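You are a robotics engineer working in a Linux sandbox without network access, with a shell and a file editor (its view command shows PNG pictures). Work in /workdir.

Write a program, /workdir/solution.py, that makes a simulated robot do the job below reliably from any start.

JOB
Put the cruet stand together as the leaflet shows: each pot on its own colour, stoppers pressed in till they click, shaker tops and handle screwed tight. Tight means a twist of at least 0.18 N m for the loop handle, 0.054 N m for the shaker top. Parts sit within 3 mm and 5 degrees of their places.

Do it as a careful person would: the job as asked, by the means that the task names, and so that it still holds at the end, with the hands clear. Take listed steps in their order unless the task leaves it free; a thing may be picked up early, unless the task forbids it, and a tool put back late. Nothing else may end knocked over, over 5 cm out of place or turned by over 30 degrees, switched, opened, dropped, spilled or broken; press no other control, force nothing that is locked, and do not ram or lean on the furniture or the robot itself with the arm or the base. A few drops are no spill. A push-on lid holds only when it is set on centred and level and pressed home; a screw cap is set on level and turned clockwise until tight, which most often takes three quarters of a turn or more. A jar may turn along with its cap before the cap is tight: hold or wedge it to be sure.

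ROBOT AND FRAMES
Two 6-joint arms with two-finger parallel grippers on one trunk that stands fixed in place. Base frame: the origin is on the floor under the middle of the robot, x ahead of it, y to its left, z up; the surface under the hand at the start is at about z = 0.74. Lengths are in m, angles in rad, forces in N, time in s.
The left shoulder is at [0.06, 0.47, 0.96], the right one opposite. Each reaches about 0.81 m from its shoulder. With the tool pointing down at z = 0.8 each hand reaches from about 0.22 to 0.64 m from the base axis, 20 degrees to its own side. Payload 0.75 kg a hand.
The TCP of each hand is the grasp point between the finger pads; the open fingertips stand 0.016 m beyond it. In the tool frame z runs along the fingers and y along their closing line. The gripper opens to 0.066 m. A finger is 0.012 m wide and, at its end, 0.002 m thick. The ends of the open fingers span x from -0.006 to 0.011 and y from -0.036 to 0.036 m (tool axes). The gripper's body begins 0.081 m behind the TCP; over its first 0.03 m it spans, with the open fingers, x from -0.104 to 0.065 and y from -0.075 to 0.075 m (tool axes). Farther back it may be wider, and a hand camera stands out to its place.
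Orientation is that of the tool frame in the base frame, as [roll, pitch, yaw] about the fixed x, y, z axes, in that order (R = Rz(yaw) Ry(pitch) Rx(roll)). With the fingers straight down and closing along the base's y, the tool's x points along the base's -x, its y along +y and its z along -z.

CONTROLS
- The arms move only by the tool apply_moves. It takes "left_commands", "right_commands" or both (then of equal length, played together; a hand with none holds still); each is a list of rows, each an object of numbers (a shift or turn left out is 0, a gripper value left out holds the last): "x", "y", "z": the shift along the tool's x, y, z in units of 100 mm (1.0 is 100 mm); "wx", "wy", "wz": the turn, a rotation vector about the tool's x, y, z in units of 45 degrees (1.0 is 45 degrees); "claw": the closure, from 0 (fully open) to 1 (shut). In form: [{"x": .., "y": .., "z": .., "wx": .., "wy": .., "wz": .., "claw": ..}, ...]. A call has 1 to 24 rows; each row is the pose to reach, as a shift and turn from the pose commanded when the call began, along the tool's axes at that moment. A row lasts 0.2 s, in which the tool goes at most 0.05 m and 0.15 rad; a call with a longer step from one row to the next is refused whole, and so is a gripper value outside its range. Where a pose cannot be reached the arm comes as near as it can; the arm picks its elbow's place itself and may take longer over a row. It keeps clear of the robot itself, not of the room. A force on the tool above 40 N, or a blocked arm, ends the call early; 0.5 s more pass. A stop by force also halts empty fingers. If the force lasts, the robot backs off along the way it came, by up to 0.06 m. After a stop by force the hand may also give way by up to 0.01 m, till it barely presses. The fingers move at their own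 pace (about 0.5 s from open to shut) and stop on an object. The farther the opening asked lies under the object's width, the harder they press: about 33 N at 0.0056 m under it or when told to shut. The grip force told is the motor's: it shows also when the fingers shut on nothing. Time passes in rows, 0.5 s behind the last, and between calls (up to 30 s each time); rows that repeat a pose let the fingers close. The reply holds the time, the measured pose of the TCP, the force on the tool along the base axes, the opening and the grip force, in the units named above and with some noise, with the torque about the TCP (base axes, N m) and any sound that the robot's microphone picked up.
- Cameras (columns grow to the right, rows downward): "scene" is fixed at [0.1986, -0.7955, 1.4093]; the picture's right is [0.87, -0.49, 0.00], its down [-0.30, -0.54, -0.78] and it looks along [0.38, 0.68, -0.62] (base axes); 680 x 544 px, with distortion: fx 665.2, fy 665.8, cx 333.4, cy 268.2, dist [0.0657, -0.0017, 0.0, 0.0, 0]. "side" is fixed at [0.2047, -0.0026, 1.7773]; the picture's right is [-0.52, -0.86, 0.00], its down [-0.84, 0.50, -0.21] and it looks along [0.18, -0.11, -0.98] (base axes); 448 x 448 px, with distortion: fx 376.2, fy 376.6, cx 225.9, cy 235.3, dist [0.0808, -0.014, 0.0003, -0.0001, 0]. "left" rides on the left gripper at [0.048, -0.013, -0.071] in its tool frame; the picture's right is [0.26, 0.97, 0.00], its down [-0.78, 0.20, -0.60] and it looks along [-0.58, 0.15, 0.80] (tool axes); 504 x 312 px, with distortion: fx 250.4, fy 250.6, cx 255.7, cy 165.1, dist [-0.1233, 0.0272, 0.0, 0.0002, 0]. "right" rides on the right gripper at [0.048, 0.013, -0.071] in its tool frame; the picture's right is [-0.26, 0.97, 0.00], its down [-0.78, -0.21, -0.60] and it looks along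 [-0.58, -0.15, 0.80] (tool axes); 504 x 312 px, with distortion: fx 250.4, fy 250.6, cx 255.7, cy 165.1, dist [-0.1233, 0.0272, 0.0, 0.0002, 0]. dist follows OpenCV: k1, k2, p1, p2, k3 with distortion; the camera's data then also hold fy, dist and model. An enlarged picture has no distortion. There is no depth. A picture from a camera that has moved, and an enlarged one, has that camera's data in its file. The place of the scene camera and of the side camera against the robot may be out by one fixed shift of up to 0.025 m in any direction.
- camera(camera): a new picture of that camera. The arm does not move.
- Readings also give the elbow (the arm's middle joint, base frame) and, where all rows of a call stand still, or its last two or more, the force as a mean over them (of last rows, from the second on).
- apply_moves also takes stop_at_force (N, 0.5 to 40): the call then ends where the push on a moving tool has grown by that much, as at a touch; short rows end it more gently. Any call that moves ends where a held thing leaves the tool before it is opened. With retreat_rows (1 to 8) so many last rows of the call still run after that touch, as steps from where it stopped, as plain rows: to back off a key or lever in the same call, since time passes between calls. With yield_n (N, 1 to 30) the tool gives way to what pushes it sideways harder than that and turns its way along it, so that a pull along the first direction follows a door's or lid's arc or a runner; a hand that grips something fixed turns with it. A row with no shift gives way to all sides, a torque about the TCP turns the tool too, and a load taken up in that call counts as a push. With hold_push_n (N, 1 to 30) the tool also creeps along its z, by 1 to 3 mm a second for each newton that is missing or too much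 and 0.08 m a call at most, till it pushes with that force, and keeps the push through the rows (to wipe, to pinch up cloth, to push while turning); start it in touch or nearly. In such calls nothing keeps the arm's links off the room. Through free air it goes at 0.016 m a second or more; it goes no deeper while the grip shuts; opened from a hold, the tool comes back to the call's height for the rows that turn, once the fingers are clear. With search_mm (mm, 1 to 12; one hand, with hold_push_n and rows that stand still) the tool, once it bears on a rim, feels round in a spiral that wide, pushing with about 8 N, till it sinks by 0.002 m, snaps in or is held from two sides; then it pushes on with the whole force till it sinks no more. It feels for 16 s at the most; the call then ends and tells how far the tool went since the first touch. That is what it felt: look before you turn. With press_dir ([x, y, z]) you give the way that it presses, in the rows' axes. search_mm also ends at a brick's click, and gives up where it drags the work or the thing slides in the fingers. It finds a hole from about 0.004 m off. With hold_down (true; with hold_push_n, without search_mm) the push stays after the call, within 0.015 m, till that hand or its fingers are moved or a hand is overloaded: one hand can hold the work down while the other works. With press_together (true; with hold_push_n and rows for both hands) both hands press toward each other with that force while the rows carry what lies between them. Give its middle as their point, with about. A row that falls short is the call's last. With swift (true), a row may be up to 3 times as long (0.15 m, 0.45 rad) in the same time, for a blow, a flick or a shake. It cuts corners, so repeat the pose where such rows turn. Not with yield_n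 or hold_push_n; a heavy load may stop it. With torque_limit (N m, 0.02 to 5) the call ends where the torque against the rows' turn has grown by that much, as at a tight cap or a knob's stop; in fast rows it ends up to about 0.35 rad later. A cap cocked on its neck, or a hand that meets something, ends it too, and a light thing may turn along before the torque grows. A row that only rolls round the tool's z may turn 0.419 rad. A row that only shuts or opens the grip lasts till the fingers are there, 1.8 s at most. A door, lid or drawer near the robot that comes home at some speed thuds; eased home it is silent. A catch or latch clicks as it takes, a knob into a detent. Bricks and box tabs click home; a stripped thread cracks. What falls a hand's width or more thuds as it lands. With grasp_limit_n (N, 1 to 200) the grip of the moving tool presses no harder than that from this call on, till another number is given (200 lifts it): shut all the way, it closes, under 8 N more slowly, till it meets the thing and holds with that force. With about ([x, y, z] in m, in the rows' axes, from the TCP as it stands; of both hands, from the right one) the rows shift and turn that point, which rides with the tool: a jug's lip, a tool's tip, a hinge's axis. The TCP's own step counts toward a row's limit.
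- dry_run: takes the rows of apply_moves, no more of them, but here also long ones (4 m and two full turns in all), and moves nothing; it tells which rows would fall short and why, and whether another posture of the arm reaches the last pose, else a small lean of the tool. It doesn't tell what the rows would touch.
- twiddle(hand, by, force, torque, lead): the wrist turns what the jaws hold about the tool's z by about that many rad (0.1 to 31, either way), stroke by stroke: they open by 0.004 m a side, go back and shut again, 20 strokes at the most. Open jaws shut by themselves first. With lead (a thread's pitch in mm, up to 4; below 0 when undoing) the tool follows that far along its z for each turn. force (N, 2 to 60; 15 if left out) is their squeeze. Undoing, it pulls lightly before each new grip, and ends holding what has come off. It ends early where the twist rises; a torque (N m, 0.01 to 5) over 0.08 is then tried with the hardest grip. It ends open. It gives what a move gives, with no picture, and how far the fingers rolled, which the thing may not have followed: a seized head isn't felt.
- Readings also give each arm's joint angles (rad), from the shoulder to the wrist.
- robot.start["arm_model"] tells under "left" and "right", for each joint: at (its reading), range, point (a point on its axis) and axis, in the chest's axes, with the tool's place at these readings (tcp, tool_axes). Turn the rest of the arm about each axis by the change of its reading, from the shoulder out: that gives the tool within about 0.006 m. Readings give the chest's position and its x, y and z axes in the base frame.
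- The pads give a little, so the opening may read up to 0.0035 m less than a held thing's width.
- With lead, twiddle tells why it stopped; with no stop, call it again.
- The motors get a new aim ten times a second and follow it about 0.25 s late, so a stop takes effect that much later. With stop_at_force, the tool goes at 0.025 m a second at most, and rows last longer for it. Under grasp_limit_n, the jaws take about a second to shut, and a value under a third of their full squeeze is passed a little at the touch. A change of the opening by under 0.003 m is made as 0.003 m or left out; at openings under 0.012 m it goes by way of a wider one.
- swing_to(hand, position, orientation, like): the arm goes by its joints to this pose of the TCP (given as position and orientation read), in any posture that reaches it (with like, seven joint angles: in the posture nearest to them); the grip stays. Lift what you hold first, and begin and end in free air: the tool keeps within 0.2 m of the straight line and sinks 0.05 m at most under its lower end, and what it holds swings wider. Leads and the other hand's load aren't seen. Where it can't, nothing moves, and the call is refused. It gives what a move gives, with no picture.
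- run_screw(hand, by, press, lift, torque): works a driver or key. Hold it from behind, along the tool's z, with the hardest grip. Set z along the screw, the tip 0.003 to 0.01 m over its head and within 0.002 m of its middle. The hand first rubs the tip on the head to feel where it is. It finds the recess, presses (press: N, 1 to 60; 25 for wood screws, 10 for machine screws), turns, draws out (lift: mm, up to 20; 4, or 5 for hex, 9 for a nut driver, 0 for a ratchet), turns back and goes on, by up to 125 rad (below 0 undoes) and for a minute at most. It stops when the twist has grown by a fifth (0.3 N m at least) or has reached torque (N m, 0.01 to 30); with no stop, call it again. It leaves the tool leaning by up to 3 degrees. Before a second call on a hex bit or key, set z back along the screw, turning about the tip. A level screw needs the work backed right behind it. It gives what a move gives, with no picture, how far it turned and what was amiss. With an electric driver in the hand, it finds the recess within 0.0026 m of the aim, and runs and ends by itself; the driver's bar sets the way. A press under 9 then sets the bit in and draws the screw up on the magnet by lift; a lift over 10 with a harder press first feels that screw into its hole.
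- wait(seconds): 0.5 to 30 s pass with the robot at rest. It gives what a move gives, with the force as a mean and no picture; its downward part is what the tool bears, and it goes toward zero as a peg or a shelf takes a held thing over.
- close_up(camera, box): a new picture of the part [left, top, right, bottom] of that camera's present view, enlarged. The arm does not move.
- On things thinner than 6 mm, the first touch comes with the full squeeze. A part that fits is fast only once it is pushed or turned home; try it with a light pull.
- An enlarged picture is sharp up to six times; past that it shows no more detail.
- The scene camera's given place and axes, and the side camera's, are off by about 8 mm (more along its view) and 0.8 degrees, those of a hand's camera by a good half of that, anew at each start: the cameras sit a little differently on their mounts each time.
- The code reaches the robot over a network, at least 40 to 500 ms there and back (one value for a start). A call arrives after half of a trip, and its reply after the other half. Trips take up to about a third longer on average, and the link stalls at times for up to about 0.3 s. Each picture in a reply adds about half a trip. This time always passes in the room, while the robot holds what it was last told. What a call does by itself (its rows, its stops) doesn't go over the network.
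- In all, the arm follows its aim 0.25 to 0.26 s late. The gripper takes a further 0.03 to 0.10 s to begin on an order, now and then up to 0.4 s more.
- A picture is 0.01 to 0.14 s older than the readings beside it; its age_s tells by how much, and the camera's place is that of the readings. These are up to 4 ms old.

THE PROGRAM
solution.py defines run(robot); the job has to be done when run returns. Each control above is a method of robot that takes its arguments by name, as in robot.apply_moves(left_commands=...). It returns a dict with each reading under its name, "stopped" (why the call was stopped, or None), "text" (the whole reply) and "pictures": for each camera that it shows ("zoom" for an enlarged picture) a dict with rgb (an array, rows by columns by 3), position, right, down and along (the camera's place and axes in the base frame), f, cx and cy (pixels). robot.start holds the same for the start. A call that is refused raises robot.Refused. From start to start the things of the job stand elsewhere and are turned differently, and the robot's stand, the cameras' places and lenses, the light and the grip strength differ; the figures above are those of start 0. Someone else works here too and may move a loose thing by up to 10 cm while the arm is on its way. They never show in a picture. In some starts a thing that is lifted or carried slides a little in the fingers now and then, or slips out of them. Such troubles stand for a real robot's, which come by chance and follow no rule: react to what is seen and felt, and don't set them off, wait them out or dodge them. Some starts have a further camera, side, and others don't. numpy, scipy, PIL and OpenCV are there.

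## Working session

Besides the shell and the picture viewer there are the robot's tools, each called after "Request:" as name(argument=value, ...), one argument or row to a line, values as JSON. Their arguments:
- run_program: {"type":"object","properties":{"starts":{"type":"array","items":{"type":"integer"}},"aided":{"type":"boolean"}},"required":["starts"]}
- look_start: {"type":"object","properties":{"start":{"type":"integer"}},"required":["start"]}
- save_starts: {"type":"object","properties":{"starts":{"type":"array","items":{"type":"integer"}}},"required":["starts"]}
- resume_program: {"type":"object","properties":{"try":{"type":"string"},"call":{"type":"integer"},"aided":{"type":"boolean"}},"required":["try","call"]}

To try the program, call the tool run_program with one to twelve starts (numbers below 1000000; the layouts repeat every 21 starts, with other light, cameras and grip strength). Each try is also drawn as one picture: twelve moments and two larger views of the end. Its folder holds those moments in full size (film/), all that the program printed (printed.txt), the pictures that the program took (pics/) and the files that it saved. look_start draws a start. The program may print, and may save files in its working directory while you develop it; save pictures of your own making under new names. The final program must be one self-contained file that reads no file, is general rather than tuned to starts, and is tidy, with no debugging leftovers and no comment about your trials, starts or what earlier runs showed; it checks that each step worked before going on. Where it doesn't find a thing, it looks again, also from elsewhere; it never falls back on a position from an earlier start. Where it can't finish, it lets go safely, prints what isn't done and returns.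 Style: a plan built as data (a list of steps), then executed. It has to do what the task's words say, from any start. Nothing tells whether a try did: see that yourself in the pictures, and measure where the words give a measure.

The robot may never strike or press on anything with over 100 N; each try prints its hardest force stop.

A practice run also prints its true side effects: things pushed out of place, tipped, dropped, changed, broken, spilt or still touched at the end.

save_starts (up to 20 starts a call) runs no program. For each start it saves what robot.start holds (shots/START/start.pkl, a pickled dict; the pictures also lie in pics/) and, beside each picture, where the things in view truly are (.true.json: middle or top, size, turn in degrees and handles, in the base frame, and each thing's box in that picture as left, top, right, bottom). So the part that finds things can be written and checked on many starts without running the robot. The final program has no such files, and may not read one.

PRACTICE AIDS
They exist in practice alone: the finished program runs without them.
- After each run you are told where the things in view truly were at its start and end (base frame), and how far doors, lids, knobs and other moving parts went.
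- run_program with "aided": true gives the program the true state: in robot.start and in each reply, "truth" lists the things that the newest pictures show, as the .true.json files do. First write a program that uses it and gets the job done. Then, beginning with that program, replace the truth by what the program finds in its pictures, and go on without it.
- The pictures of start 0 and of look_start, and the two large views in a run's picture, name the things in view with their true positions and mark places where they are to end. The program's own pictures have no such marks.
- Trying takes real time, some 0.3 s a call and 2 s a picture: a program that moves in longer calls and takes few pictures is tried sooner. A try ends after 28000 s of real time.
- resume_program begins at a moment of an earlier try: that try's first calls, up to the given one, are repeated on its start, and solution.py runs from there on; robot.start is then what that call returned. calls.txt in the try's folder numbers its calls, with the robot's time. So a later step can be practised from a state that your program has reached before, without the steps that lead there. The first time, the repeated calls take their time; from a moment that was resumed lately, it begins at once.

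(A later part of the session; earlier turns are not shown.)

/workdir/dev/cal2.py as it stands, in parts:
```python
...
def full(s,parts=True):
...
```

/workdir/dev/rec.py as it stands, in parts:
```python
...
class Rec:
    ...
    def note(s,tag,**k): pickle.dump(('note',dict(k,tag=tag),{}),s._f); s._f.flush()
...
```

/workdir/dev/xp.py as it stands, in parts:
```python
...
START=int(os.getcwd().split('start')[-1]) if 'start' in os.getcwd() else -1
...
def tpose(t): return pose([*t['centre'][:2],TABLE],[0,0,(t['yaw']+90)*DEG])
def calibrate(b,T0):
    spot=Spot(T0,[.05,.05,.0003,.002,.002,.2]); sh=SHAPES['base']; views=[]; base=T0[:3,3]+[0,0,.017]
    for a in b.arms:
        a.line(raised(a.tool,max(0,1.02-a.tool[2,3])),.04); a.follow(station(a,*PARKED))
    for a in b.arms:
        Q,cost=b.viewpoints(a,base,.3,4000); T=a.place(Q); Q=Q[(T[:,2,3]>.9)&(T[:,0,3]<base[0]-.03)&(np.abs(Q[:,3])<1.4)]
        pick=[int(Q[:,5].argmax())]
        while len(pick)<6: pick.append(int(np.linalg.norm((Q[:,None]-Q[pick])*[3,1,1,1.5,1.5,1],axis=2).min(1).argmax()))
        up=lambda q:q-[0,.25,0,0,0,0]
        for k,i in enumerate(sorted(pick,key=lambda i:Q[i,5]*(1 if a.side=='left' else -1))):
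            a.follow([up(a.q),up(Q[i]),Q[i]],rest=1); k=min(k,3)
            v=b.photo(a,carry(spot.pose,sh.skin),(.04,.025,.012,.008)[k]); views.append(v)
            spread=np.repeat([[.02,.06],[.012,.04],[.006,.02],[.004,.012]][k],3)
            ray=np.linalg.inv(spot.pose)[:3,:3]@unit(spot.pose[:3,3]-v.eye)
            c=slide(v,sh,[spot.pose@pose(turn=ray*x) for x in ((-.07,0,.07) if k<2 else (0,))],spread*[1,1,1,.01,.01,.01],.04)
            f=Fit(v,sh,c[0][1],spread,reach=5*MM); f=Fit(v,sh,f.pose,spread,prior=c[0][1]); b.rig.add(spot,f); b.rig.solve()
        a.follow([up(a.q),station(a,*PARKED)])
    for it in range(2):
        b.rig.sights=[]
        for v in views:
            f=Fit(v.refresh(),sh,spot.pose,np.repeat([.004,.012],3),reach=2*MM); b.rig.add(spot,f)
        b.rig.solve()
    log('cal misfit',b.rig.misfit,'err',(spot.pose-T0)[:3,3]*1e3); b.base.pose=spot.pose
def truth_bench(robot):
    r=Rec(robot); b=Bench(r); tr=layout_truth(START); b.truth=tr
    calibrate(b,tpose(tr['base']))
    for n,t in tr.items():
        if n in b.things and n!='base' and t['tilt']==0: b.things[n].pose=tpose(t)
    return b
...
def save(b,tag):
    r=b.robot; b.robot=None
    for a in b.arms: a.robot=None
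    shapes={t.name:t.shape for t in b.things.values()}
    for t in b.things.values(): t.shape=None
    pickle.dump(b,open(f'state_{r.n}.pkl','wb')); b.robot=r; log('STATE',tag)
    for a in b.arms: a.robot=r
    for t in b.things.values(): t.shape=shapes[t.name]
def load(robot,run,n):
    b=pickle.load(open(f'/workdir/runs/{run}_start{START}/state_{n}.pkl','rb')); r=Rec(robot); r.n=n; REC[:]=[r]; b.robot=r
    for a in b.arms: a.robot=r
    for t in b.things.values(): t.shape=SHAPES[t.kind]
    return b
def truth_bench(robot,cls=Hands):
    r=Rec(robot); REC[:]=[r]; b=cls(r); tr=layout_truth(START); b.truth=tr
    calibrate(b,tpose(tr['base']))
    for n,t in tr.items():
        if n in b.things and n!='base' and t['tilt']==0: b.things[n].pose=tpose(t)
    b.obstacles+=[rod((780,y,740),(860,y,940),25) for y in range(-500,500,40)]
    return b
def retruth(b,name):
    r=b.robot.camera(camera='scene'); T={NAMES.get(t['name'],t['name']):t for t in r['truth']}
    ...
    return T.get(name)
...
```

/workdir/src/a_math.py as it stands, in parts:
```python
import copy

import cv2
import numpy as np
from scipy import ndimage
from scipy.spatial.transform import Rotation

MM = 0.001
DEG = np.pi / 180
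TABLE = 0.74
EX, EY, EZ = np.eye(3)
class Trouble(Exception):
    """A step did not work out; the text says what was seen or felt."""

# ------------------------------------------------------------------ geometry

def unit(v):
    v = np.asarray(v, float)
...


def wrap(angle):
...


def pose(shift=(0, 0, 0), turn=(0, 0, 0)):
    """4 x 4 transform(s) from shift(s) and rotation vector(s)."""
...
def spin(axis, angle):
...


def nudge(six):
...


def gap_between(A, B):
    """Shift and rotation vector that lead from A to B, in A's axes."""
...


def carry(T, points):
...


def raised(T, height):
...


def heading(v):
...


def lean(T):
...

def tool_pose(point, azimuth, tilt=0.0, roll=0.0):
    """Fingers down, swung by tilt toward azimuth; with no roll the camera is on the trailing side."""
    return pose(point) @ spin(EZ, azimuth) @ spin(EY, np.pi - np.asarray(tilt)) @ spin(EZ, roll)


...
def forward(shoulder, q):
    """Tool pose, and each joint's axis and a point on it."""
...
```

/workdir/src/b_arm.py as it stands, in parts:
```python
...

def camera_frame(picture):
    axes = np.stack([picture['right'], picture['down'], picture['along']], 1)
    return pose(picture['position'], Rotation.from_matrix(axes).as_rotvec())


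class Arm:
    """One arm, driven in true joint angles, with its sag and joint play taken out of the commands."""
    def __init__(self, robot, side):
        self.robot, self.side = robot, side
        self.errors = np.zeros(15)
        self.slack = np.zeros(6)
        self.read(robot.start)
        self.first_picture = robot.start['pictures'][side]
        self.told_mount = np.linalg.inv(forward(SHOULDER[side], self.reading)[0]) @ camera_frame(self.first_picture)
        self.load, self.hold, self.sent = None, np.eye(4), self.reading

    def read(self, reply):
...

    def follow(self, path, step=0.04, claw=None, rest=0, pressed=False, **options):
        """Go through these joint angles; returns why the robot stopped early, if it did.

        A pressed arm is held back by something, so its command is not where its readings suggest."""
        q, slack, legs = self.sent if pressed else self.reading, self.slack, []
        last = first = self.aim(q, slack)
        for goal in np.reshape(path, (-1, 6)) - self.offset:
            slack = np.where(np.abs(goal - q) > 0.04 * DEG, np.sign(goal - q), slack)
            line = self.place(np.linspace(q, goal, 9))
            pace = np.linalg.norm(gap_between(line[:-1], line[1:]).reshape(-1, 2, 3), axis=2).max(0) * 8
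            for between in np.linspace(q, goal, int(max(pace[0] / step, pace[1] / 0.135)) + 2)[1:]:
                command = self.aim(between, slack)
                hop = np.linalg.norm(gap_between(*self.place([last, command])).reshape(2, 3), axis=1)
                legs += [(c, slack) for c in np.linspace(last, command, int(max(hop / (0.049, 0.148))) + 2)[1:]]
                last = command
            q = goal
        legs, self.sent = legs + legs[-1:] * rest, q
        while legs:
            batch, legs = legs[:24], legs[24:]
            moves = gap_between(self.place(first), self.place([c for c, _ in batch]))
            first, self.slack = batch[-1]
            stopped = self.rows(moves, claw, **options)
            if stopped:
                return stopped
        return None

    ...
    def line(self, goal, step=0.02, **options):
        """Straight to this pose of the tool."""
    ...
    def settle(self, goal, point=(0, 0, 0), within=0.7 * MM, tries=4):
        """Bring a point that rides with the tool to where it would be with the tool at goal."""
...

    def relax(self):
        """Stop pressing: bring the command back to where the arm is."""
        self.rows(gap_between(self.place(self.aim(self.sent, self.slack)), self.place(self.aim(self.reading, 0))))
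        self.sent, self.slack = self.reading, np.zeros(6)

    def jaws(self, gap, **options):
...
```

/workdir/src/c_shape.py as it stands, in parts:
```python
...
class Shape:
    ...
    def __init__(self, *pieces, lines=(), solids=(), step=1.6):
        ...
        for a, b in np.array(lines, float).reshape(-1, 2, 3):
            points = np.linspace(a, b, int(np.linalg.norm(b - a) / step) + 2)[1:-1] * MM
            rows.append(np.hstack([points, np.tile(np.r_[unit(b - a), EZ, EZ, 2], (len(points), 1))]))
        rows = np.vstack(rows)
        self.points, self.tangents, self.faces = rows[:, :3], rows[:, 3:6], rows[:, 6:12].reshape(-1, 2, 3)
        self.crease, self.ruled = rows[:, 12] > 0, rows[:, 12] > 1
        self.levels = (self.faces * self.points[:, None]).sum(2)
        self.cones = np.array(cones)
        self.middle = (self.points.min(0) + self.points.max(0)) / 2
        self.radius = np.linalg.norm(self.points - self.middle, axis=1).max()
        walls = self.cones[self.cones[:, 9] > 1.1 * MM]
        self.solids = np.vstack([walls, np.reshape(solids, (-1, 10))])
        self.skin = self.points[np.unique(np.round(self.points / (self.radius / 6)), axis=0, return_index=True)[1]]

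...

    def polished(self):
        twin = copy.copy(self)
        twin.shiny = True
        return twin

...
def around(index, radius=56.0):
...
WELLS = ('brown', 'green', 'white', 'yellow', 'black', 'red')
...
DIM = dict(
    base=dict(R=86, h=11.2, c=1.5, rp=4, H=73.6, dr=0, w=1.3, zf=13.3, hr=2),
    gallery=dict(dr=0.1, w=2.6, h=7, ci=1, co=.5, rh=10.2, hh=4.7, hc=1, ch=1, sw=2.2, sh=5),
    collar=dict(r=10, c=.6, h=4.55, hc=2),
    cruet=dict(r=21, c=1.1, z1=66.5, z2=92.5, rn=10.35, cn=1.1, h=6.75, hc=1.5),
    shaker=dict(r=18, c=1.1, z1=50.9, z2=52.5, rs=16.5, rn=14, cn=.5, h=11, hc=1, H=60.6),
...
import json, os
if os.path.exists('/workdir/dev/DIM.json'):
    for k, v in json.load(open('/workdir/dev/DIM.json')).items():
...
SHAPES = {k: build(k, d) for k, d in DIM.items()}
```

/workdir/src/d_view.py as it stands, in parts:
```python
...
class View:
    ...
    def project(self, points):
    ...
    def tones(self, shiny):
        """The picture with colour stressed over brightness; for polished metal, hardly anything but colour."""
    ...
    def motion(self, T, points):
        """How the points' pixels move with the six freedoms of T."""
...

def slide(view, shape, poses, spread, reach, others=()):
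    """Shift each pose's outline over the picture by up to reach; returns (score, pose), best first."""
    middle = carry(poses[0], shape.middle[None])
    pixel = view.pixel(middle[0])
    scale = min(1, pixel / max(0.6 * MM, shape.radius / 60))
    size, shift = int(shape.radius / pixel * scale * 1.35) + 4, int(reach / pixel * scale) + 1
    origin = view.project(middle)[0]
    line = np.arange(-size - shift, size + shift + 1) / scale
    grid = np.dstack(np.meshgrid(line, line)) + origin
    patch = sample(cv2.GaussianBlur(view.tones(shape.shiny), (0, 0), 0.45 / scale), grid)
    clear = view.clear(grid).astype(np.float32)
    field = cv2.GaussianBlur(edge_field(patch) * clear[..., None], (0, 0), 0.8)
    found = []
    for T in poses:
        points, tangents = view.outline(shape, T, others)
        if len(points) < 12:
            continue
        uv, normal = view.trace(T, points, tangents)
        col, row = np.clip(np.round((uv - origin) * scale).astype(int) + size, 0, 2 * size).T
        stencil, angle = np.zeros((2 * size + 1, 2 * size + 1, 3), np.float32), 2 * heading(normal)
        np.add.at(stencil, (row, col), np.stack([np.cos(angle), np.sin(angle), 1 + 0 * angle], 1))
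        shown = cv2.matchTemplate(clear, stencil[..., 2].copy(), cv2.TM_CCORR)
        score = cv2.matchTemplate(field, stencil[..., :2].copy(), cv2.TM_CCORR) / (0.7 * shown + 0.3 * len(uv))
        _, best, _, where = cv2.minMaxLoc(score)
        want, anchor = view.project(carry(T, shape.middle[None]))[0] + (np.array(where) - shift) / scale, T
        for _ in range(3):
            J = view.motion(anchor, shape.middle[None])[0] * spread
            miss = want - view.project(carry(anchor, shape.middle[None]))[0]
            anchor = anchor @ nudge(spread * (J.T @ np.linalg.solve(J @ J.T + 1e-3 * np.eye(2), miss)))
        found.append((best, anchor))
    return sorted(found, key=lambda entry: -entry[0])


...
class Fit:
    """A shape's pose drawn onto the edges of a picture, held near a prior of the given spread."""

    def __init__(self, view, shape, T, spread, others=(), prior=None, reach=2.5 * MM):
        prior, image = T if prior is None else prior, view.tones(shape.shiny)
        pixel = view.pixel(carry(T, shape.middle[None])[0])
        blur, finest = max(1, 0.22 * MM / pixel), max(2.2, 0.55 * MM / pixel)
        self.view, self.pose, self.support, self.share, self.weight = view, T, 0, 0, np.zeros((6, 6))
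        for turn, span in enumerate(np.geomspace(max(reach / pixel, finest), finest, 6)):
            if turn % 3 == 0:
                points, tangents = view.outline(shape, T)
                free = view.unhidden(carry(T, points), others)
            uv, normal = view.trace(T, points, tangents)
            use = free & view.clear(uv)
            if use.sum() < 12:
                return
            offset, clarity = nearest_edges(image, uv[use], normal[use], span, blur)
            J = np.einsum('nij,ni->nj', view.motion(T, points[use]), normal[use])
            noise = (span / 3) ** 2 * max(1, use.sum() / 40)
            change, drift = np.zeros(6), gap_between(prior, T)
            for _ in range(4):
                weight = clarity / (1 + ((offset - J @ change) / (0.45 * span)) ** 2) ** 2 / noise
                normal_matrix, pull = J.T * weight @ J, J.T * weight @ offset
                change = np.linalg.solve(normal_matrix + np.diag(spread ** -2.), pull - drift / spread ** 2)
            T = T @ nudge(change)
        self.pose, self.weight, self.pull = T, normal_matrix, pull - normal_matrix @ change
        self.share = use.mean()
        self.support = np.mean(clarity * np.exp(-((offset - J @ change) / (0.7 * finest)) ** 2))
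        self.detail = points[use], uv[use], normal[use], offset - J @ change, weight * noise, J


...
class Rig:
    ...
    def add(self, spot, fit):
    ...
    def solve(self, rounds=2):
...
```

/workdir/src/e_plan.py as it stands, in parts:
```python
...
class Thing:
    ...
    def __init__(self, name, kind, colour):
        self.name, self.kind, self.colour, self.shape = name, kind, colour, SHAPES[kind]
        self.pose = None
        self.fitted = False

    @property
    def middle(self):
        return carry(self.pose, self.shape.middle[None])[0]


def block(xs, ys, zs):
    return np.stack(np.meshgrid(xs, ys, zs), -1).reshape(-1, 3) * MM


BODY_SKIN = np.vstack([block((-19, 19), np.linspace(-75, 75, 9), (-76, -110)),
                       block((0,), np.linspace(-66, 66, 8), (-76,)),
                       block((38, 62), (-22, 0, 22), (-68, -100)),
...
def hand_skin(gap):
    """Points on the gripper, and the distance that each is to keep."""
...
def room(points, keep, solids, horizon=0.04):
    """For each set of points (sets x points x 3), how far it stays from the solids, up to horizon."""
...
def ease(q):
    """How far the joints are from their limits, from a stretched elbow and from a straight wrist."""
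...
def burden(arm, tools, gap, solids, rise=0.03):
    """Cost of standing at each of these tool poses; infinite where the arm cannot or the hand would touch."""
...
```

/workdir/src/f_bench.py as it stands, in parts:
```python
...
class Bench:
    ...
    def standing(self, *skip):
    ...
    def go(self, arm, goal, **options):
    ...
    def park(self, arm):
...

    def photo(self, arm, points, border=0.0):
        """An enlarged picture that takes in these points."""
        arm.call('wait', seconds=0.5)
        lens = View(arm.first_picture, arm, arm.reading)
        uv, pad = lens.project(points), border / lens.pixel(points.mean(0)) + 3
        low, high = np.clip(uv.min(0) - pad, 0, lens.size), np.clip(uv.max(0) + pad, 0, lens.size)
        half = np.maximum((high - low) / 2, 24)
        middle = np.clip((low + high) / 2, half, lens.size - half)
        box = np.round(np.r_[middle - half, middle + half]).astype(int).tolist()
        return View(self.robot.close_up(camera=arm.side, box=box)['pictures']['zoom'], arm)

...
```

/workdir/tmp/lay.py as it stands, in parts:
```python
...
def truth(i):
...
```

View /workdir/tmp/m.png

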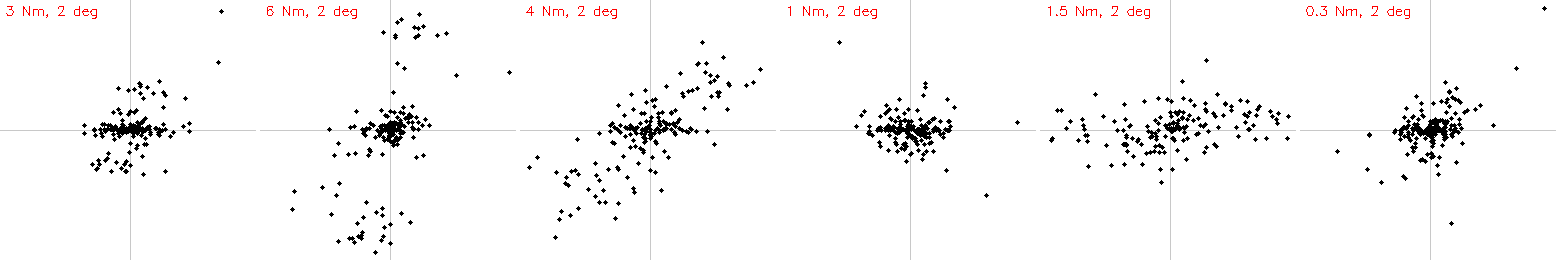

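```bash
cd /workdir; export OMP_NUM_THREADS=1; cp -r src tmp/src_v1; python3 - <<'E'
import json
D=json.load(open('dev/DIM.json'))
D['cruet']['r']=21.07; D['cruet']['rn']=10.95; D['shaker']['r']=18.07; D['shaker']['H']=61; D['crock']['r']=18.07; D['lid']['r']=18.07; D['top']['r']=18.05; D['collar']['r']=10.0
json.dump(D,open('dev/DIM.json','w'))
s=open('src/a_math.py').read()
s=s.replace('''def tool_pose(''','''def leeway(T, frame, shifts, turns):
    """Covariance of a nudge of T, from spreads along (mm) and about (degrees) the axes of frame."""
    effect = gap_between(T, frame @ nudge(np.eye(6) * 1e-4) @ np.linalg.inv(frame) @ T) / 1e-4
    spread = np.r_[np.broadcast_to(shifts, 3) * MM, np.broadcast_to(turns, 3) * DEG]
    return effect.T * spread ** 2 @ effect


def tool_pose(''')
s=s.replace("from scipy.spatial.transform","from scipy.spatial import ConvexHull\nfrom scipy.spatial.transform")
open('src/a_math.py','w').write(s)

s=open('src/d_view.py').read()
s=s.replace("def slide(view, shape, poses, spread, reach, others=()):","def slide(view, shape, poses, doubt, reach, others=()):")
s=s.replace("""    found = []
    for T in poses:""","""    lever = np.hstack([np.eye(3), np.cross(np.eye(3), shape.middle).T])
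    play = poses[0][:3, :3] @ lever @ doubt @ lever.T @ poses[0][:3, :3].T
    J = (view.project(middle + 1e-5 * np.eye(3)) - origin).T / 1e-5
    lift = play @ J.T @ np.linalg.inv(J @ play @ J.T + 1e-3 * np.eye(2))
    found = []
    for T in poses:""")
s=s.replace("""        want, anchor = view.project(carry(T, shape.middle[None]))[0] + (np.array(where) - shift) / scale, T
        for _ in range(3):
            J = view.motion(anchor, shape.middle[None])[0] * spread
            miss = want - view.project(carry(anchor, shape.middle[None]))[0]
            anchor = anchor @ nudge(spread * (J.T @ np.linalg.solve(J @ J.T + 1e-3 * np.eye(2), miss)))
        found.append((best, anchor))""","""        want = view.project(carry(T, shape.middle[None]))[0] + (np.array(where) - shift) / scale
        for _ in range(3):
            T = pose(lift @ (want - view.project(carry(T, shape.middle[None]))[0])) @ T
        found.append((best, T))""")
s=s.replace("held near a prior of the given spread.","held near a prior with the given covariance.")
s=s.replace("def __init__(self, view, shape, T, spread, others=(), prior=None, reach=2.5 * MM):\n        prior, image = T if prior is None else prior, view.tones(shape.shiny)",
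"def __init__(self, view, shape, T, doubt, others=(), prior=None, reach=2.5 * MM):\n        prior, image, firmness = T if prior is None else prior, view.tones(shape.shiny), np.linalg.inv(doubt)")
s=s.replace("np.linalg.solve(normal_matrix + np.diag(spread ** -2.), pull - drift / spread ** 2)","np.linalg.solve(normal_matrix + firmness, pull - firmness @ drift)")
open('src/d_view.py','w').write(s)

s=open('src/c_shape.py').read()
s=s.replace('''    def polished(self):''','''    def rests(self):
        """The poses in which the shape can stay put on the table, with its middle over the origin."""
        section = (self.points - self.middle)[:, ::2]
        hull, poses = section[ConvexHull(section).vertices], []
        for a, b in zip(hull, np.roll(hull, 1, 0)):
            along = unit(b - a)
            down = unit(a - (a @ along) * along)
            if down[0] > -1e-3 and a @ along < -2 * MM and b @ along > 2 * MM:
                poses.append(pose((0, 0, a @ down), EY * np.arctan2(down[0], -down[1])) @ pose(-self.middle))
        return sorted(poses, key=lean)

    def polished(self):''')
s=s.replace("""        self.middle = (self.points.min(0) + self.points.max(0)) / 2
""","""        self.middle = EZ * (self.points[:, 2].min() + self.points[:, 2].max()) / 2
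""")
open('src/c_shape.py','w').write(s)

s=open('src/b_arm.py').read()
s=s.replace('''    def relax(self):''','''    def press(self, goal, newtons):
        """Bear straight down with about this force, keeping the tool over goal and turned like it."""
        now = self.tool
        level = self.q + wrap(self.solve(raised(goal, now[2, 3] - goal[2, 3])) - self.q)
        _, axes, points = forward(self.shoulder, self.q)
        torque = np.cross(axes, now[:3, 3] - points) @ (-newtons * EZ)
        self.trim += 0.6 * (level - self.q)
        return self.follow(level + GIVE * torque + self.trim, 0.006, pressed=True, slack=self.slack)

    def relax(self):''')
s=s.replace("self.sent, self.slack = self.reading, np.zeros(6)","self.sent, self.slack, self.trim = self.reading, np.zeros(6), np.zeros(6)")
s=s.replace("        self.slack = np.zeros(6)\n","        self.slack, self.trim = np.zeros(6), np.zeros(6)\n")
s=s.replace("def follow(self, path, step=0.04, claw=None, rest=0, pressed=False, **options):","def follow(self, path, step=0.04, claw=None, rest=0, pressed=False, slack=None, **options):")
s=s.replace("        q, slack, legs = self.sent if pressed else self.reading, self.slack, []\n","        q, fixed, slack, legs = self.sent if pressed else self.reading, slack is not None, self.slack, []\n")
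s=s.replace("            slack = np.where(np.abs(goal - q) > 0.04 * DEG, np.sign(goal - q), slack)\n","            slack = slack if fixed else np.where(np.abs(goal - q) > 0.04 * DEG, np.sign(goal - q), slack)\n")
s=s.replace("def camera_frame(","GIVE = np.array([0.3, 0.19, 0.28, 0.4, 0.4, 0]) * DEG\n\n\ndef camera_frame(")
open('src/b_arm.py','w').write(s)

s=open('dev/xp.py').read()
s=s.replace("spread*[1,1,1,.01,.01,.01],.04)","np.diag((spread*[1,1,1,.01,.01,.01])**2),.04)").replace("f=Fit(v,sh,c[0][1],spread,reach=5*MM); f=Fit(v,sh,f.pose,spread,prior=c[0][1])","C=np.diag(spread**2); f=Fit(v,sh,c[0][1],C,reach=5*MM); f=Fit(v,sh,f.pose,C,prior=c[0][1])").replace("np.repeat([.004,.012],3),reach=2*MM","np.diag(np.repeat([.004,.012],3)**2),reach=2*MM")
open('dev/xp.py','w').write(s)
E
cat > src/g_hands.py <<'E'
from f_bench import *

# Height at which each kind is gripped and its width there, in mm.
GRIP = {'base': (35, 8), 'collar': (20, 20), 'gallery': (16.5, 21), 'cruet': (100, 22), 'stopper': (25.5, 20),
        'shaker': (47.5, 36), 'top': (9.5, 36), 'crock': (47.5, 36), 'liner': (50, 36), 'lid': (20.5, 14),
        'handle': (80, 13)}
AZIMUTHS = np.arange(36) * 10 * DEG
TILTS, DEPTHS = (grid.ravel() for grid in np.meshgrid(np.arange(-165, 181, 15) * DEG, (7 * MM, 3.5 * MM)))
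# Grips that are shallow, slanted, or leave the camera looking along the table, are less exact.
AWKWARD = ((7 * MM - DEPTHS) / (4 * MM) + (TILTS / (70 * DEG)) ** 2
           + np.clip((np.abs(TILTS + 35 * DEG) - 40 * DEG) / (25 * DEG), 0, 1.7) ** 2)
PROBES = [np.zeros(3)] + [np.array(around(i, 2.2 * MM)) for i in (0, 3, 1, 4, 2, 5)]


def log(*a):
    pass


def width(thing):
    return GRIP[thing.kind][1] * MM


def grip_point(thing):
    return GRIP[thing.kind][0] * MM * EZ


@functools.lru_cache(None)
def grasps(thing):
    """Tool poses in the thing's frame by way and azimuth, and which of them keep the hand off the thing."""
    tools = tool_pose(grip_point(thing), AZIMUTHS, TILTS[:, None]) @ pose(
        (-1.2 * MM, 0, -0.016) + DEPTHS[:, None, None] * EZ)
    skin, _ = hand_skin(width(thing) + 2 * MM)
    return tools, room(carry(tools, skin), 0, thing.shape.solids, 2 * MM) > -0.5 * MM


def graspable(tools):
    return (tools[..., 2, 2] < 0.05) & (np.abs(tools[..., 2, 1]) < 0.2)


class Hands(Bench):
    """Picking things up and putting them down."""

    def handling(self, thing, T, opening):
        """What it costs each arm to have its fingers round the thing at T, by way and azimuth."""
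        tools, usable = grasps(thing)
        tools, solids = T @ tools, self.solids(thing)
        usable = usable & graspable(tools)
        cost = np.full((2,) + usable.shape, np.inf)
        for k, arm in enumerate(self.arms):
            cost[k][usable] = burden(arm, tools[usable], width(thing) + opening, solids)
        return cost

    def spots(self, thing, near, count, keep_out=()):
        """Free places on the table, the nearest ones first."""
        radius = np.hypot(*thing.shape.points[:, :2].T).max() if lean(thing.pose) < 0.3 else thing.shape.radius
        places = self.free_table(radius + 0.012)
        posts = places[:, None] + np.array([5, 25, 60])[:, None] * MM * EZ
        free = room(posts, radius, np.vstack([self.solids(thing), *keep_out]), radius + 0.05)
        cost = np.where(free > 0.014, np.linalg.norm(places - near, axis=1) - 3 * free, np.inf)
        chosen = []
        while len(chosen) < count and np.isfinite(cost).any():
            chosen.append(places[cost.argmin()])
            cost[np.linalg.norm(places - chosen[-1], axis=1) < 0.055] = np.inf
        return chosen

    def plan(self, thing, goal, keep_out=()):
        """The first leg of the cheapest way to the goal: arm, grasp, and the stop on the table, if any.

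        goal is a pose, or else the arm that is to have the thing within easy reach."""
        def leg(picks, puts, keyed=False):
            cost = picks + (puts if keyed else puts.min(2, keepdims=True)) + AWKWARD[:, None]
            return cost.min(), np.unravel_index(cost.argmin(), cost.shape)

        def outcome(index, stop):
            return self.arms[index[0]], grasps(thing)[0][index[1:]], stop

        start = self.handling(thing, thing.pose, 0.014)
        if isinstance(goal, Arm):
            end, near = np.full(start.shape, 2.0), thing.middle
            end[self.arms.index(goal)], best, first = 0, np.inf, None
        else:
            end, near = self.handling(thing, goal, 0.006), (0.38, 0.3 * goal[1, 3], TABLE)
            best, index = leg(start, end, thing.kind == 'gallery')
            first = outcome(index, None)
        log('plan', thing.name, 'direct %.1f' % best, 'pick %.1f put %.1f' % (start.min(), end.min()))
        if best > 6.5 and np.isfinite(start).any() and np.isfinite(end).any():
            rests = sorted(thing.shape.rests(), key=lambda rest: abs(lean(rest) - lean(thing.pose)))
            rests = [rest for rest in rests if lean(rest) > 0.3 or thing.kind not in ('stopper', 'handle')]
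            for rest in rests:
                turns = np.arange(8) * np.pi / 4 if 0.3 < lean(rest) < 2.8 else [heading(thing.pose[:3, 0])]
                for stop in [pose(spot, EZ * turn) @ rest for spot in self.spots(thing, near, 8, keep_out) for turn in turns]:
                    there = self.handling(thing, stop, 0.014)
                    cost, index = leg(start, there, thing.kind == 'handle')
                    cost += 3.5 + min(leg(there, end)[0], 20 + 5 * lean(rest))
                    if cost < best:
                        best, first = cost, outcome(index, stop)
                if best < 15:
                    break
            log('  staged %.1f' % best, first and first[2] is not None and first[2][:3, 3])
        if not np.isfinite(best):
            raise Trouble('the %s cannot be taken where it lies or brought to its place' % thing.name)
        return first

    def measure(self, arm, thing, doubt, reach, view=None):
        view = view or self.photo(arm, carry(thing.pose, thing.shape.skin), reach)
        shape = thing.shape.polished() if thing.kind == 'handle' else thing.shape
        others = self.others(arm, thing)
        found = slide(view, shape, [thing.pose], doubt, reach, others)
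        start = found[0][1] if found else thing.pose
        fit = Fit(view, shape, start, doubt, others, thing.pose, 1.5 * MM)
        self.robot.note('fit', name=thing.name, pose=fit.pose, prior=thing.pose, errors=arm.errors.copy(), q=arm.reading, gap=arm.gap, side=arm.side, others=[(t.kind, t.pose) for t in self.standing(thing)], shiny=shape.shiny)
        log('measure', thing.name, 'sup %.2f share %.2f' % (fit.support, fit.share), (fit.pose - thing.pose)[:3, 3] * 1e3, gap_between(thing.pose, fit.pose)[3:] / DEG)
        return fit

    def backed_off(self, arm, tool, distance=0.06):
        """The tool drawn back along its fingers."""
        for share in (1, 0.7, 0.4):
            back = tool @ pose(-distance * share * EZ)
            if ease(arm.solve(back)) > -0.03:
                break
        return back

    def take(self, thing, arm, grasp):
        """Look at the thing from close by and shut the fingers on it."""
        self.make_way(arm)
        arm.jaws(width(thing) + 0.016)
        self.go(arm, arm.solve(self.backed_off(arm, thing.pose @ grasp)))
        lying = lean(thing.pose) > 0.3
        doubt = leeway(thing.pose, pose(thing.middle), (3, 3, 1 if lying else 0.7), (2, 2, 6) if lying else (0.3, 0.3, 2))
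        fit = self.measure(arm, thing, doubt, 8 * MM)
        if fit.support < 0.4:
            raise Lost(thing)
        thing.pose = fit.pose
        tool = thing.pose @ grasp
        arm.line(tool @ pose(-0.016 * EZ))
        arm.settle(tool @ pose(-0.016 * EZ), (0, 0, 0.01), 2 * MM, 2)
        arm.line(tool, step=0.01)
        miss = arm.settle(tool, (0, 0, 0.01), 1.2 * MM, 2)
        arm.jaws(0)
        hold = np.linalg.inv(arm.tool) @ thing.pose
        log('take', thing.name, arm.side, 'miss', miss * 1e3, 'gap %.1f' % (arm.gap * 1e3), 'at', carry(hold, grip_point(thing)[None])[0] * 1e3, 'tilt %.0f' % (180 - lean(grasp) / DEG), 'q', arm.q / DEG)
        if not -4 * MM < arm.gap - width(thing) < 2 * MM:
            arm.jaws(width(thing) + 0.016)
            arm.line(self.backed_off(arm, arm.tool))
            raise Lost(thing)
        # The pads centre the thing between them and lay its axis along their faces.
        point = carry(hold, grip_point(thing)[None])[0]
        arm.load = thing
        arm.hold = pose(point * (1, 0, 1), np.cross(hold[:3, 2], hold[:3, 2] * (1, 0, 1))) @ pose(-point) @ hold

    def in_hand(self, arm):
        thing = arm.load
        view = self.photo(arm, carry(arm.tool @ arm.hold, thing.shape.skin), 4 * MM)
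        thing.pose = view.tool @ arm.hold
        pinch = view.tool @ pose(carry(arm.hold, grip_point(thing)[None])[0])
        turns = 3 if thing.kind in ('gallery', 'handle') else 0.7
        fit = self.measure(arm, thing, leeway(thing.pose, pinch, (1.2, 0.8, 1.2), (0.7, 2, turns)), 3 * MM, view)
        if fit.support > 0.4:
            arm.hold = np.linalg.inv(view.tool) @ fit.pose
        return fit

    def best_turn(self, arm, seat):
        """The turn about its own axis with which the held thing is best set at seat."""
        thing = arm.load
        keyed = thing.kind == 'gallery' and thing.host is not None and seat[2, 3] > TABLE + 0.02
        turns = spin(EZ, np.zeros(1) if keyed else AZIMUTHS[::18] if thing.kind == 'handle' and lean(seat) > 0.3 else AZIMUTHS)
        tools = seat @ turns @ np.linalg.inv(arm.hold)
        cost = burden(arm, tools, width(thing) + 0.006, self.solids()) + np.where(graspable(tools), 0, 30)
        if not np.isfinite(cost).any():
            raise Trouble('the %s cannot be set down the way it is held' % thing.name)
        return turns[cost.argmin()]

    def hover(self, arm, seat, height):
        for extra in (height, 0.7 * height, 0.4 * height):
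            q = arm.solve(raised(seat @ np.linalg.inv(arm.hold), extra))
            if ease(q) > -0.05:
                break
        self.go(arm, q)

    def set_down(self, arm, stop):
        stop = stop @ self.best_turn(arm, stop)
        self.hover(arm, stop, 0.03)
        self.in_hand(arm)
        goal = stop @ np.linalg.inv(arm.hold)
        arm.line(raised(goal, 0.006))
        arm.line(raised(goal, -0.003), step=0.004)
        self.let_go(arm, raised(arm.tool @ arm.hold, (stop - arm.tool @ arm.hold)[2, 3]))

    def insert(self, arm):
        """Lower the held thing into its place, feeling for the way in if it does not go at once."""
        thing = arm.load
        turn = self.best_turn(arm, thing.seat)
        self.hover(arm, thing.mouth @ turn, 0.05)
        guide = thing.guide
        loose = guide.kind not in ('base', 'gallery')
        doubt = leeway(guide.pose, pose(guide.pose[:3, 3]), (1.5, 1.5, 0.7), (1.2, 1.2, 1) if loose else (0.3, 0.3, 2))
        fit = self.measure(arm, guide, doubt, 3 * MM)
        if fit.support > 0.4:
            guide.pose = fit.pose
        self.in_hand(arm)
        back, foot = turn @ np.linalg.inv(arm.hold), arm.hold[:3, 3]
        bite = min(thing.entry, 0.008)
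        for probe in PROBES:
            aim = pose(probe) @ thing.mouth @ back
            arm.line(raised(aim, 0.009))
            arm.settle(raised(aim, 0.008), foot, 1 * MM, 2)
            arm.line(raised(aim, 0.003), step=0.004)
            miss = arm.settle(raised(aim, 0.003), foot, 0.7 * MM, 2)
            arm.line(raised(aim, -bite - 0.001), step=0.004)
            sunk = (aim - arm.tool)[2, 3]
            log('probe', probe * 1e3, 'miss', miss * 1e3, 'at', (arm.tool @ arm.hold - thing.mouth)[:3, 3] * 1e3, arm.force)
            if sunk > 0.5 * bite:
                break
            arm.relax()
        else:
            arm.line(raised(aim, 0.02))
            raise Trouble('the %s does not go in' % thing.name)
        goal = pose(((arm.tool @ arm.hold - thing.mouth)[:3, 3] * (0.5, 0.5, 0))) @ thing.seat @ back
        if thing.entry > 0.02:
            arm.line(raised(goal, 0.012), step=0.008, pressed=True)
            log('  half', (arm.tool @ arm.hold - thing.seat)[:3, 3] * 1e3, arm.force)
        arm.line(raised(goal, -0.002), step=0.004, pressed=True)
        arm.press(goal, 6)
        log('  down', (arm.tool @ arm.hold - thing.seat)[:3, 3] * 1e3, arm.force)
        if (arm.tool @ arm.hold - thing.seat)[2, 3] > 0.004:
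            arm.relax()
            arm.line(raised(aim, 0.02))
            raise Trouble('the %s does not go down' % thing.name)
        return thing.seat @ turn

    def let_go(self, arm, T):
        """Open the fingers, draw back and see where the thing has stayed."""
        thing, arm.load = arm.load, None
        arm.relax()
        arm.jaws(width(thing) + 0.008)
        thing.pose = T
        arm.line(self.backed_off(arm, arm.tool))
        lying = lean(T) > 0.3
        fit = self.measure(arm, thing, leeway(T, pose(thing.middle), (3, 3, 1.5), (2, 2, 6 if lying else 2)), 4 * MM)
        if fit.support < 0.4:
            raise Lost(thing)
        thing.pose = fit.pose

    def fetch(self, thing, goal, keep_out=()):
        """Get the thing into a hand that can bring it to goal, by way of the table if need be."""
        for _ in range(4):
            arm, grasp, stop = self.plan(thing, goal, keep_out)
            self.take(thing, arm, grasp)
            arm.line(raised(arm.tool, 0.02))
            if stop is not None:
                self.set_down(arm, stop)
            if stop is None or isinstance(goal, Arm):
                return arm
        raise Trouble('the %s cannot be brought to its place' % thing.name)

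    def drag(self, goal):
        base = self.base
        shift = pose(np.append(goal - base.pose[:2, 3], 0))
        cost = self.handling(base, base.pose, 0.012) + self.handling(base, shift @ base.pose, 0.012) + (TILTS[:, None] / 0.7) ** 2 + (DEPTHS[:, None] < 5 * MM) * 5
        index = np.unravel_index(cost.argmin(), cost.shape)
        arm = self.arms[index[0]]
        self.take(base, arm, grasps(base)[0][index[1:]])
        end = raised(shift @ arm.tool, 0.003)
        aim = end
        for k in range(3):
            stopped = arm.line(aim, step=0.008, pressed=k > 0)
            log('  drag', (end - arm.tool)[:3, 3] * 1e3, arm.force, stopped, arm.gap * 1e3)
            aim = pose((end - arm.tool)[:3, 3] * (1, 1, 0)) @ aim
            if stopped or np.linalg.norm((end - arm.tool)[:2, 3]) < 4 * MM:
                break
        arm.relax()
        base.pose = pose(((arm.tool @ arm.hold) - base.pose)[:3, 3] * (1, 1, 0)) @ base.pose
        arm.load = None
        arm.jaws(0.03)
        arm.line(self.backed_off(arm, arm.tool, 0.08))
        view = self.photo(arm, carry(base.pose, base.shape.skin), 0.01)
        doubt = leeway(base.pose, base.pose, (10, 10, 0.3), (0.1, 0.1, 3))
        found = slide(view, base.shape, base.pose @ spin(EZ, np.arange(-44, 45, 4) * DEG), doubt, 0.015, self.others(arm, base))
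        log('  found', [(round(s, 2), round(gap_between(base.pose, T)[5] / DEG)) for s, T in found[:3]])
        base.pose = found[0][1]
        base.pose = self.measure(arm, base, doubt, 2 * MM, view).pose
E
python3 - <<'E'
s=open('/workdir/src/a_math.py').read()
s=s.replace("import copy\n","import copy\nimport functools\n").replace('''# ------------------------------------------------------------------ geometry''','''class Lost(Trouble):
    def __init__(self, thing):
        super().__init__('the %s is not where it was expected' % thing.name)
        self.thing = thing


# ------------------------------------------------------------------ geometry''')
open('/workdir/src/a_math.py','w').write(s)
s=open('/workdir/src/e_plan.py').read()
s=s.replace('''        self.fitted = False
''','''        self.fitted = False
        self.host = self.guide = self.socket = self.entry = None

    @property
    def seat(self):
        """Where the thing belongs on its host."""
        return self.host.pose @ pose(self.socket)

    @property
    def mouth(self):
        """Where the thing is when, on its way down, it first meets its guide."""
        return raised(self.guide.pose @ pose(self.socket * (1, 1, 0)), self.entry + self.seat[2, 3] - self.guide.pose[2, 3])
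''')
open('/workdir/src/e_plan.py','w').write(s)
s=open('/workdir/src/f_bench.py').read()
s=s.replace('''    def photo(self''','''    def make_way(self, arm):
        for other in self.arms:
            if other is not arm:
                self.park(other)

    def photo(self''')
open('/workdir/src/f_bench.py','w').write(s)
s=open('/workdir/dev/xp.py').read()
s+='''
SEATS={'collar':('base','base',(0,0,12),62),'gallery':('base','base',(0,0,42),32),'liner':('crock','crock',(0,0,10),42),'lid':('liner','liner',(0,0,44.6),6.4),
 'first top':('salt shaker','salt shaker',(0,0,58),3),'second top':('pepper shaker','pepper shaker',(0,0,58),3),'handle':('base','base',(0,0,68),6)}
def seats(b):
    for n,t in b.things.items():
        if t.kind in('cruet','shaker','crock'): h=('base','gallery',np.add(around(WELLS.index(t.colour)),(0,0,12)),37.5)
        elif t.kind=='stopper': h=(n.replace('stopper','cruet'),)*2+((0,0,98),10)
        elif n in SEATS: h=SEATS[n]
        else: continue
        t.host,t.guide,t.socket,t.entry=b.things[h[0]],b.things[h[1]],np.array(h[2])*MM,h[3]*MM
def free_table(self,radius):
    g=np.stack(np.meshgrid(np.arange(.3+radius,.62,.015),np.arange(-.42,.25,.015),TABLE),-1).reshape(-1,3); return g
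Hands.free_table=free_table
_follow=Arm.follow
def follow(self,path,*a,**k):
    q0,s0=self.reading,self.slack.copy(); out=_follow(self,path,*a,**k)
    if hasattr(self.robot,'note'): self.robot.note('move',side=self.side,q0=q0,s0=s0,sent=self.sent,s1=self.slack.copy(),q1=self.reading,pressed=k.get('pressed',False),load=self.load and self.load.name,n=len(np.reshape(path,(-1,6))))
    return out
Arm.follow=follow
'''
open('/workdir/dev/xp.py','w').write(s)
E
cat > dev/t3.py <<'E'
import sys,time; sys.path[:0]=['/workdir/src','/workdir/dev']
from xp import *
import g_hands,xp; g_hands.log=print; xp.START=63
for k,s in SHAPES.items(): print(k,[(round(lean(T)/DEG,1),round(carry(T,s.middle[None])[0][2]*1e3,1)) for T in s.rests()])
b=pickle.load(open('/workdir/runs/014_start63/state_126.pkl','rb'))
for t in b.things.values(): t.shape=SHAPES[t.kind]
seats(b); T=b.things
for n in ('oil stopper','vinegar stopper','sauce stopper','handle'): T[n].pose=lying(b.truth[n],T[n].kind)
T['rest'].pose=pose((.38,.10,TABLE),(0,0,-2.2))
for t in T.values():
    if t.kind in GRIP: u=grasps(t)[1]; print(t.kind,(TILTS[:24][u[:24].any(1)]/DEG).round()[[0,-1]],end=' ')
for n in ('gallery','oil cruet','handle'):
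    t0=time.time(); a,g,stop=b.plan(T[n],T[n].seat); print(a.side,180-lean(g)/DEG,time.time()-t0)
E
python3 dev/t3.py
```

```text
base [(np.float64(0.0), np.float64(37.0)), (np.float64(142.7), np.float64(31.3)), (np.float64(180.0), np.float64(37.0))]
gallery [(np.float64(0.0), np.float64(10.0)), (np.float64(180.0), np.float64(10.0))]
collar [(np.float64(0.0), np.float64(15.0)), (np.float64(90.0), np.float64(10.0)), (np.float64(180.0), np.float64(15.0))]
cruet [(np.float64(0.0), np.float64(54.0)), (np.float64(90.0), np.float64(21.1)), (np.float64(180.0), np.float64(54.0))]
shaker [(np.float64(0.0), np.float64(30.5)), (np.float64(90.0), np.float64(18.1)), (np.float64(180.0), np.float64(30.5))]
crock [(np.float64(0.0), np.float64(26.0)), (np.float64(90.0), np.float64(18.1)), (np.float64(180.0), np.float64(26.0))]
liner [(np.float64(0.0), np.float64(25.5)), (np.float64(84.5), np.float64(16.3)), (np.float64(180.0), np.float64(25.5))]
lid [(np.float64(0.0), np.float64(13.5)), (np.float64(127.1), np.float64(11.6)), (np.float64(180.0), np.float64(13.5))]
top [(np.float64(0.0), np.float64(10.0)), (np.float64(180.0), np.float64(10.0))]
stopper [(np.float64(0.0), np.float64(17.5)), (np.float64(91.5), np.float64(10.3)), (np.float64(180.0), np.float64(17.5))]
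handle [(np.float64(0.0), np.float64(71.3)), (np.float64(93.3), np.float64(8.3))]
rest [(np.float64(0.0), np.float64(11.0)), (np.float64(175.7), np.float64(5.4))]
base [-75.  75.] collar [-165.  180.] gallery [-150.  180.] cruet [-120.  105.] cruet [-120.  105.] cruet [-120.  105.] stopper [-165.  180.] stopper [-165.  180.] stopper [-165.  180.] shaker [-165.  180.] shaker [-165.  180.] top [-165.  180.] top [-165.  180.] crock [-165.  180.] liner [-165.  180.] lid [-165.  165.] handle [-165.  180.] plan gallery direct inf pick 0.3 put 0.1
  staged 24.3 [0.53 0.24 0.74]
left 30.0 0.2514333724975586
plan oil cruet direct 0.4 pick 0.1 put 0.0
right 15.0 0.14211773872375488
plan handle direct 2.4 pick 0.1 put 0.0
right 75.0 0.07863593101501465
```

```bash
cd /workdir; export OMP_NUM_THREADS=1; python3 - <<'E'
s=open('src/g_hands.py').read()
s=s.replace("best, index = leg(start, end, thing.kind == 'gallery')","best, index = leg(start, end)")
s=s.replace("""        keyed = thing.kind == 'gallery' and thing.host is not None and seat[2, 3] > TABLE + 0.02
        turns = spin(EZ, np.zeros(1) if keyed else AZIMUTHS[::18] if thing.kind == 'handle' and lean(seat) > 0.3 else AZIMUTHS)
""","""        angles = AZIMUTHS[::18] if thing.kind == 'handle' and lean(seat) > 0.3 else AZIMUTHS
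        turns = spin(EZ, angles)
""")
s=s.replace("""        if not np.isfinite(cost).any():
            raise Trouble('the %s cannot be set down""","""        if thing.kind == 'gallery':
            cost += 1.5 * (angles > 0) + 0.3 * np.abs(wrap(angles))
        if not np.isfinite(cost).any():
            raise Trouble('the %s cannot be set down""")
s=s.replace("""            best, index = leg(start, end)
""","""            best, index = leg(start, end)
            if thing.kind == 'gallery' and leg(start, end, True)[0] < best + 1.5:
                best, index = leg(start, end, True)
""")
s=s.replace("""    def drag(self""","""    def align(self, thing):
        \"\"\"Turn the gallery on the post till its rings stand over their wells.\"\"\"
        for _ in range(5):
            angle = gap_between(thing.pose, thing.seat)[5]
            log('align', angle / DEG)
            if abs(angle) < 1.5 * DEG:
                return
            cost = self.handling(thing, thing.pose, 0.014) + self.handling(thing, thing.seat, 0.006) + 3 * AWKWARD[:, None]
            index = np.unravel_index(cost.argmin(), cost.shape)
            arm = self.arms[index[0]]
            self.take(thing, arm, grasps(thing)[0][index[1:]])
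            start, angle = arm.tool, gap_between(thing.pose, thing.seat)[5]
            turns = np.linspace(0, angle, int(abs(angle) / 0.1) + 2)[1:]
            arm.follow(arm.solve(thing.pose @ spin(EZ, turns) @ np.linalg.inv(thing.pose) @ start), 0.01)
            self.let_go(arm, thing.pose @ spin(EZ, gap_between(thing.pose, arm.tool @ arm.hold)[5]))
        raise Trouble('the gallery does not line up with the wells')

    def click(self, thing):
        \"\"\"Press a stopper home with the shut fingertips.\"\"\"
        crown = carry(thing.pose, 0.035 * EZ[None])[0]
        tilts = np.arange(-30, 31, 10)[:, None] * DEG
        tools = tool_pose(crown, AZIMUTHS, tilts) @ pose((-0.002, 0, -0.016))
        cost = np.array([burden(arm, tools, 0, self.solids(thing)) + (tilts / (12 * DEG)) ** 2 for arm in self.arms])
        index = np.unravel_index(cost.argmin(), cost.shape)
        arm, goal = self.arms[index[0]], tools[index[1:]]
        self.make_way(arm)
        arm.jaws(0)
        self.go(arm, arm.solve(raised(goal, 0.025)))
        arm.line(raised(goal, 0.008))
        arm.settle(raised(goal, 0.005), (0, 0, 0.016), 1 * MM, 2)
        arm.line(raised(goal, -0.002), step=0.004)
        heard = False
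        for newtons in range(8, 45, 6):
            stopped = arm.press(goal, newtons)
            heard = 'heard' in arm.reply['text']
            log('  press', newtons, gap_between(goal, arm.tool) / np.repeat([MM, DEG], 3), arm.force, heard, stopped)
            if heard or stopped:
                break
        arm.relax()
        arm.line(raised(goal, 0.03))
        return heard

    def drag(self""")
open('src/g_hands.py','w').write(s)
E
cat > solution.py <<'E'
import sys; sys.path[:0]=['/workdir/src','/workdir/dev']
from xp import *
def move(b,thing):
    for k in range(3):
        try:
            held=[a for a in b.arms if a.load]
            arm=held[0] if held else b.fetch(thing,thing.seat)
            b.let_go(arm,b.insert(arm)); log('SEAT',thing.name,(thing.pose-thing.seat)[:3,3]*1e3,lean(thing.pose)/DEG); retruth(b,thing.name); return
        except Trouble as e:
            log('TROUBLE',e)
            if isinstance(e,Lost):
                t=retruth(b,thing.name)
                if t: thing.pose=tpose(t) if t['tilt']<20 else lying(t,thing.kind)
    raise Trouble('gave up')
def run(robot):
    b=truth_bench(robot); r=b.robot; T=b.things; B=b.base; seats(b)
    for n in ('oil stopper','vinegar stopper','sauce stopper','handle'): T[n].pose=lying(b.truth[n],T[n].kind)
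    b.drag(np.array({0:(.46,-.135),18:(.43,-.09)}[START%21])); save(b,'dragged')
    move(b,T['collar']); move(b,T['gallery']); b.align(T['gallery']); save(b,'gallery')
    for n in ('vinegar cruet','oil cruet','sauce cruet'): move(b,T[n])
    save(b,'cruets')
    n='vinegar stopper' if START%21==0 else 'oil stopper'
    move(b,T[n]); b.click(T[n])
    for n in ('salt shaker','pepper shaker'): move(b,T[n])
    save(b,'shakers')
    for n in ('crock','liner','lid'): move(b,T[n])
    save(b,'lid')
E
```

```text
(no output)
```

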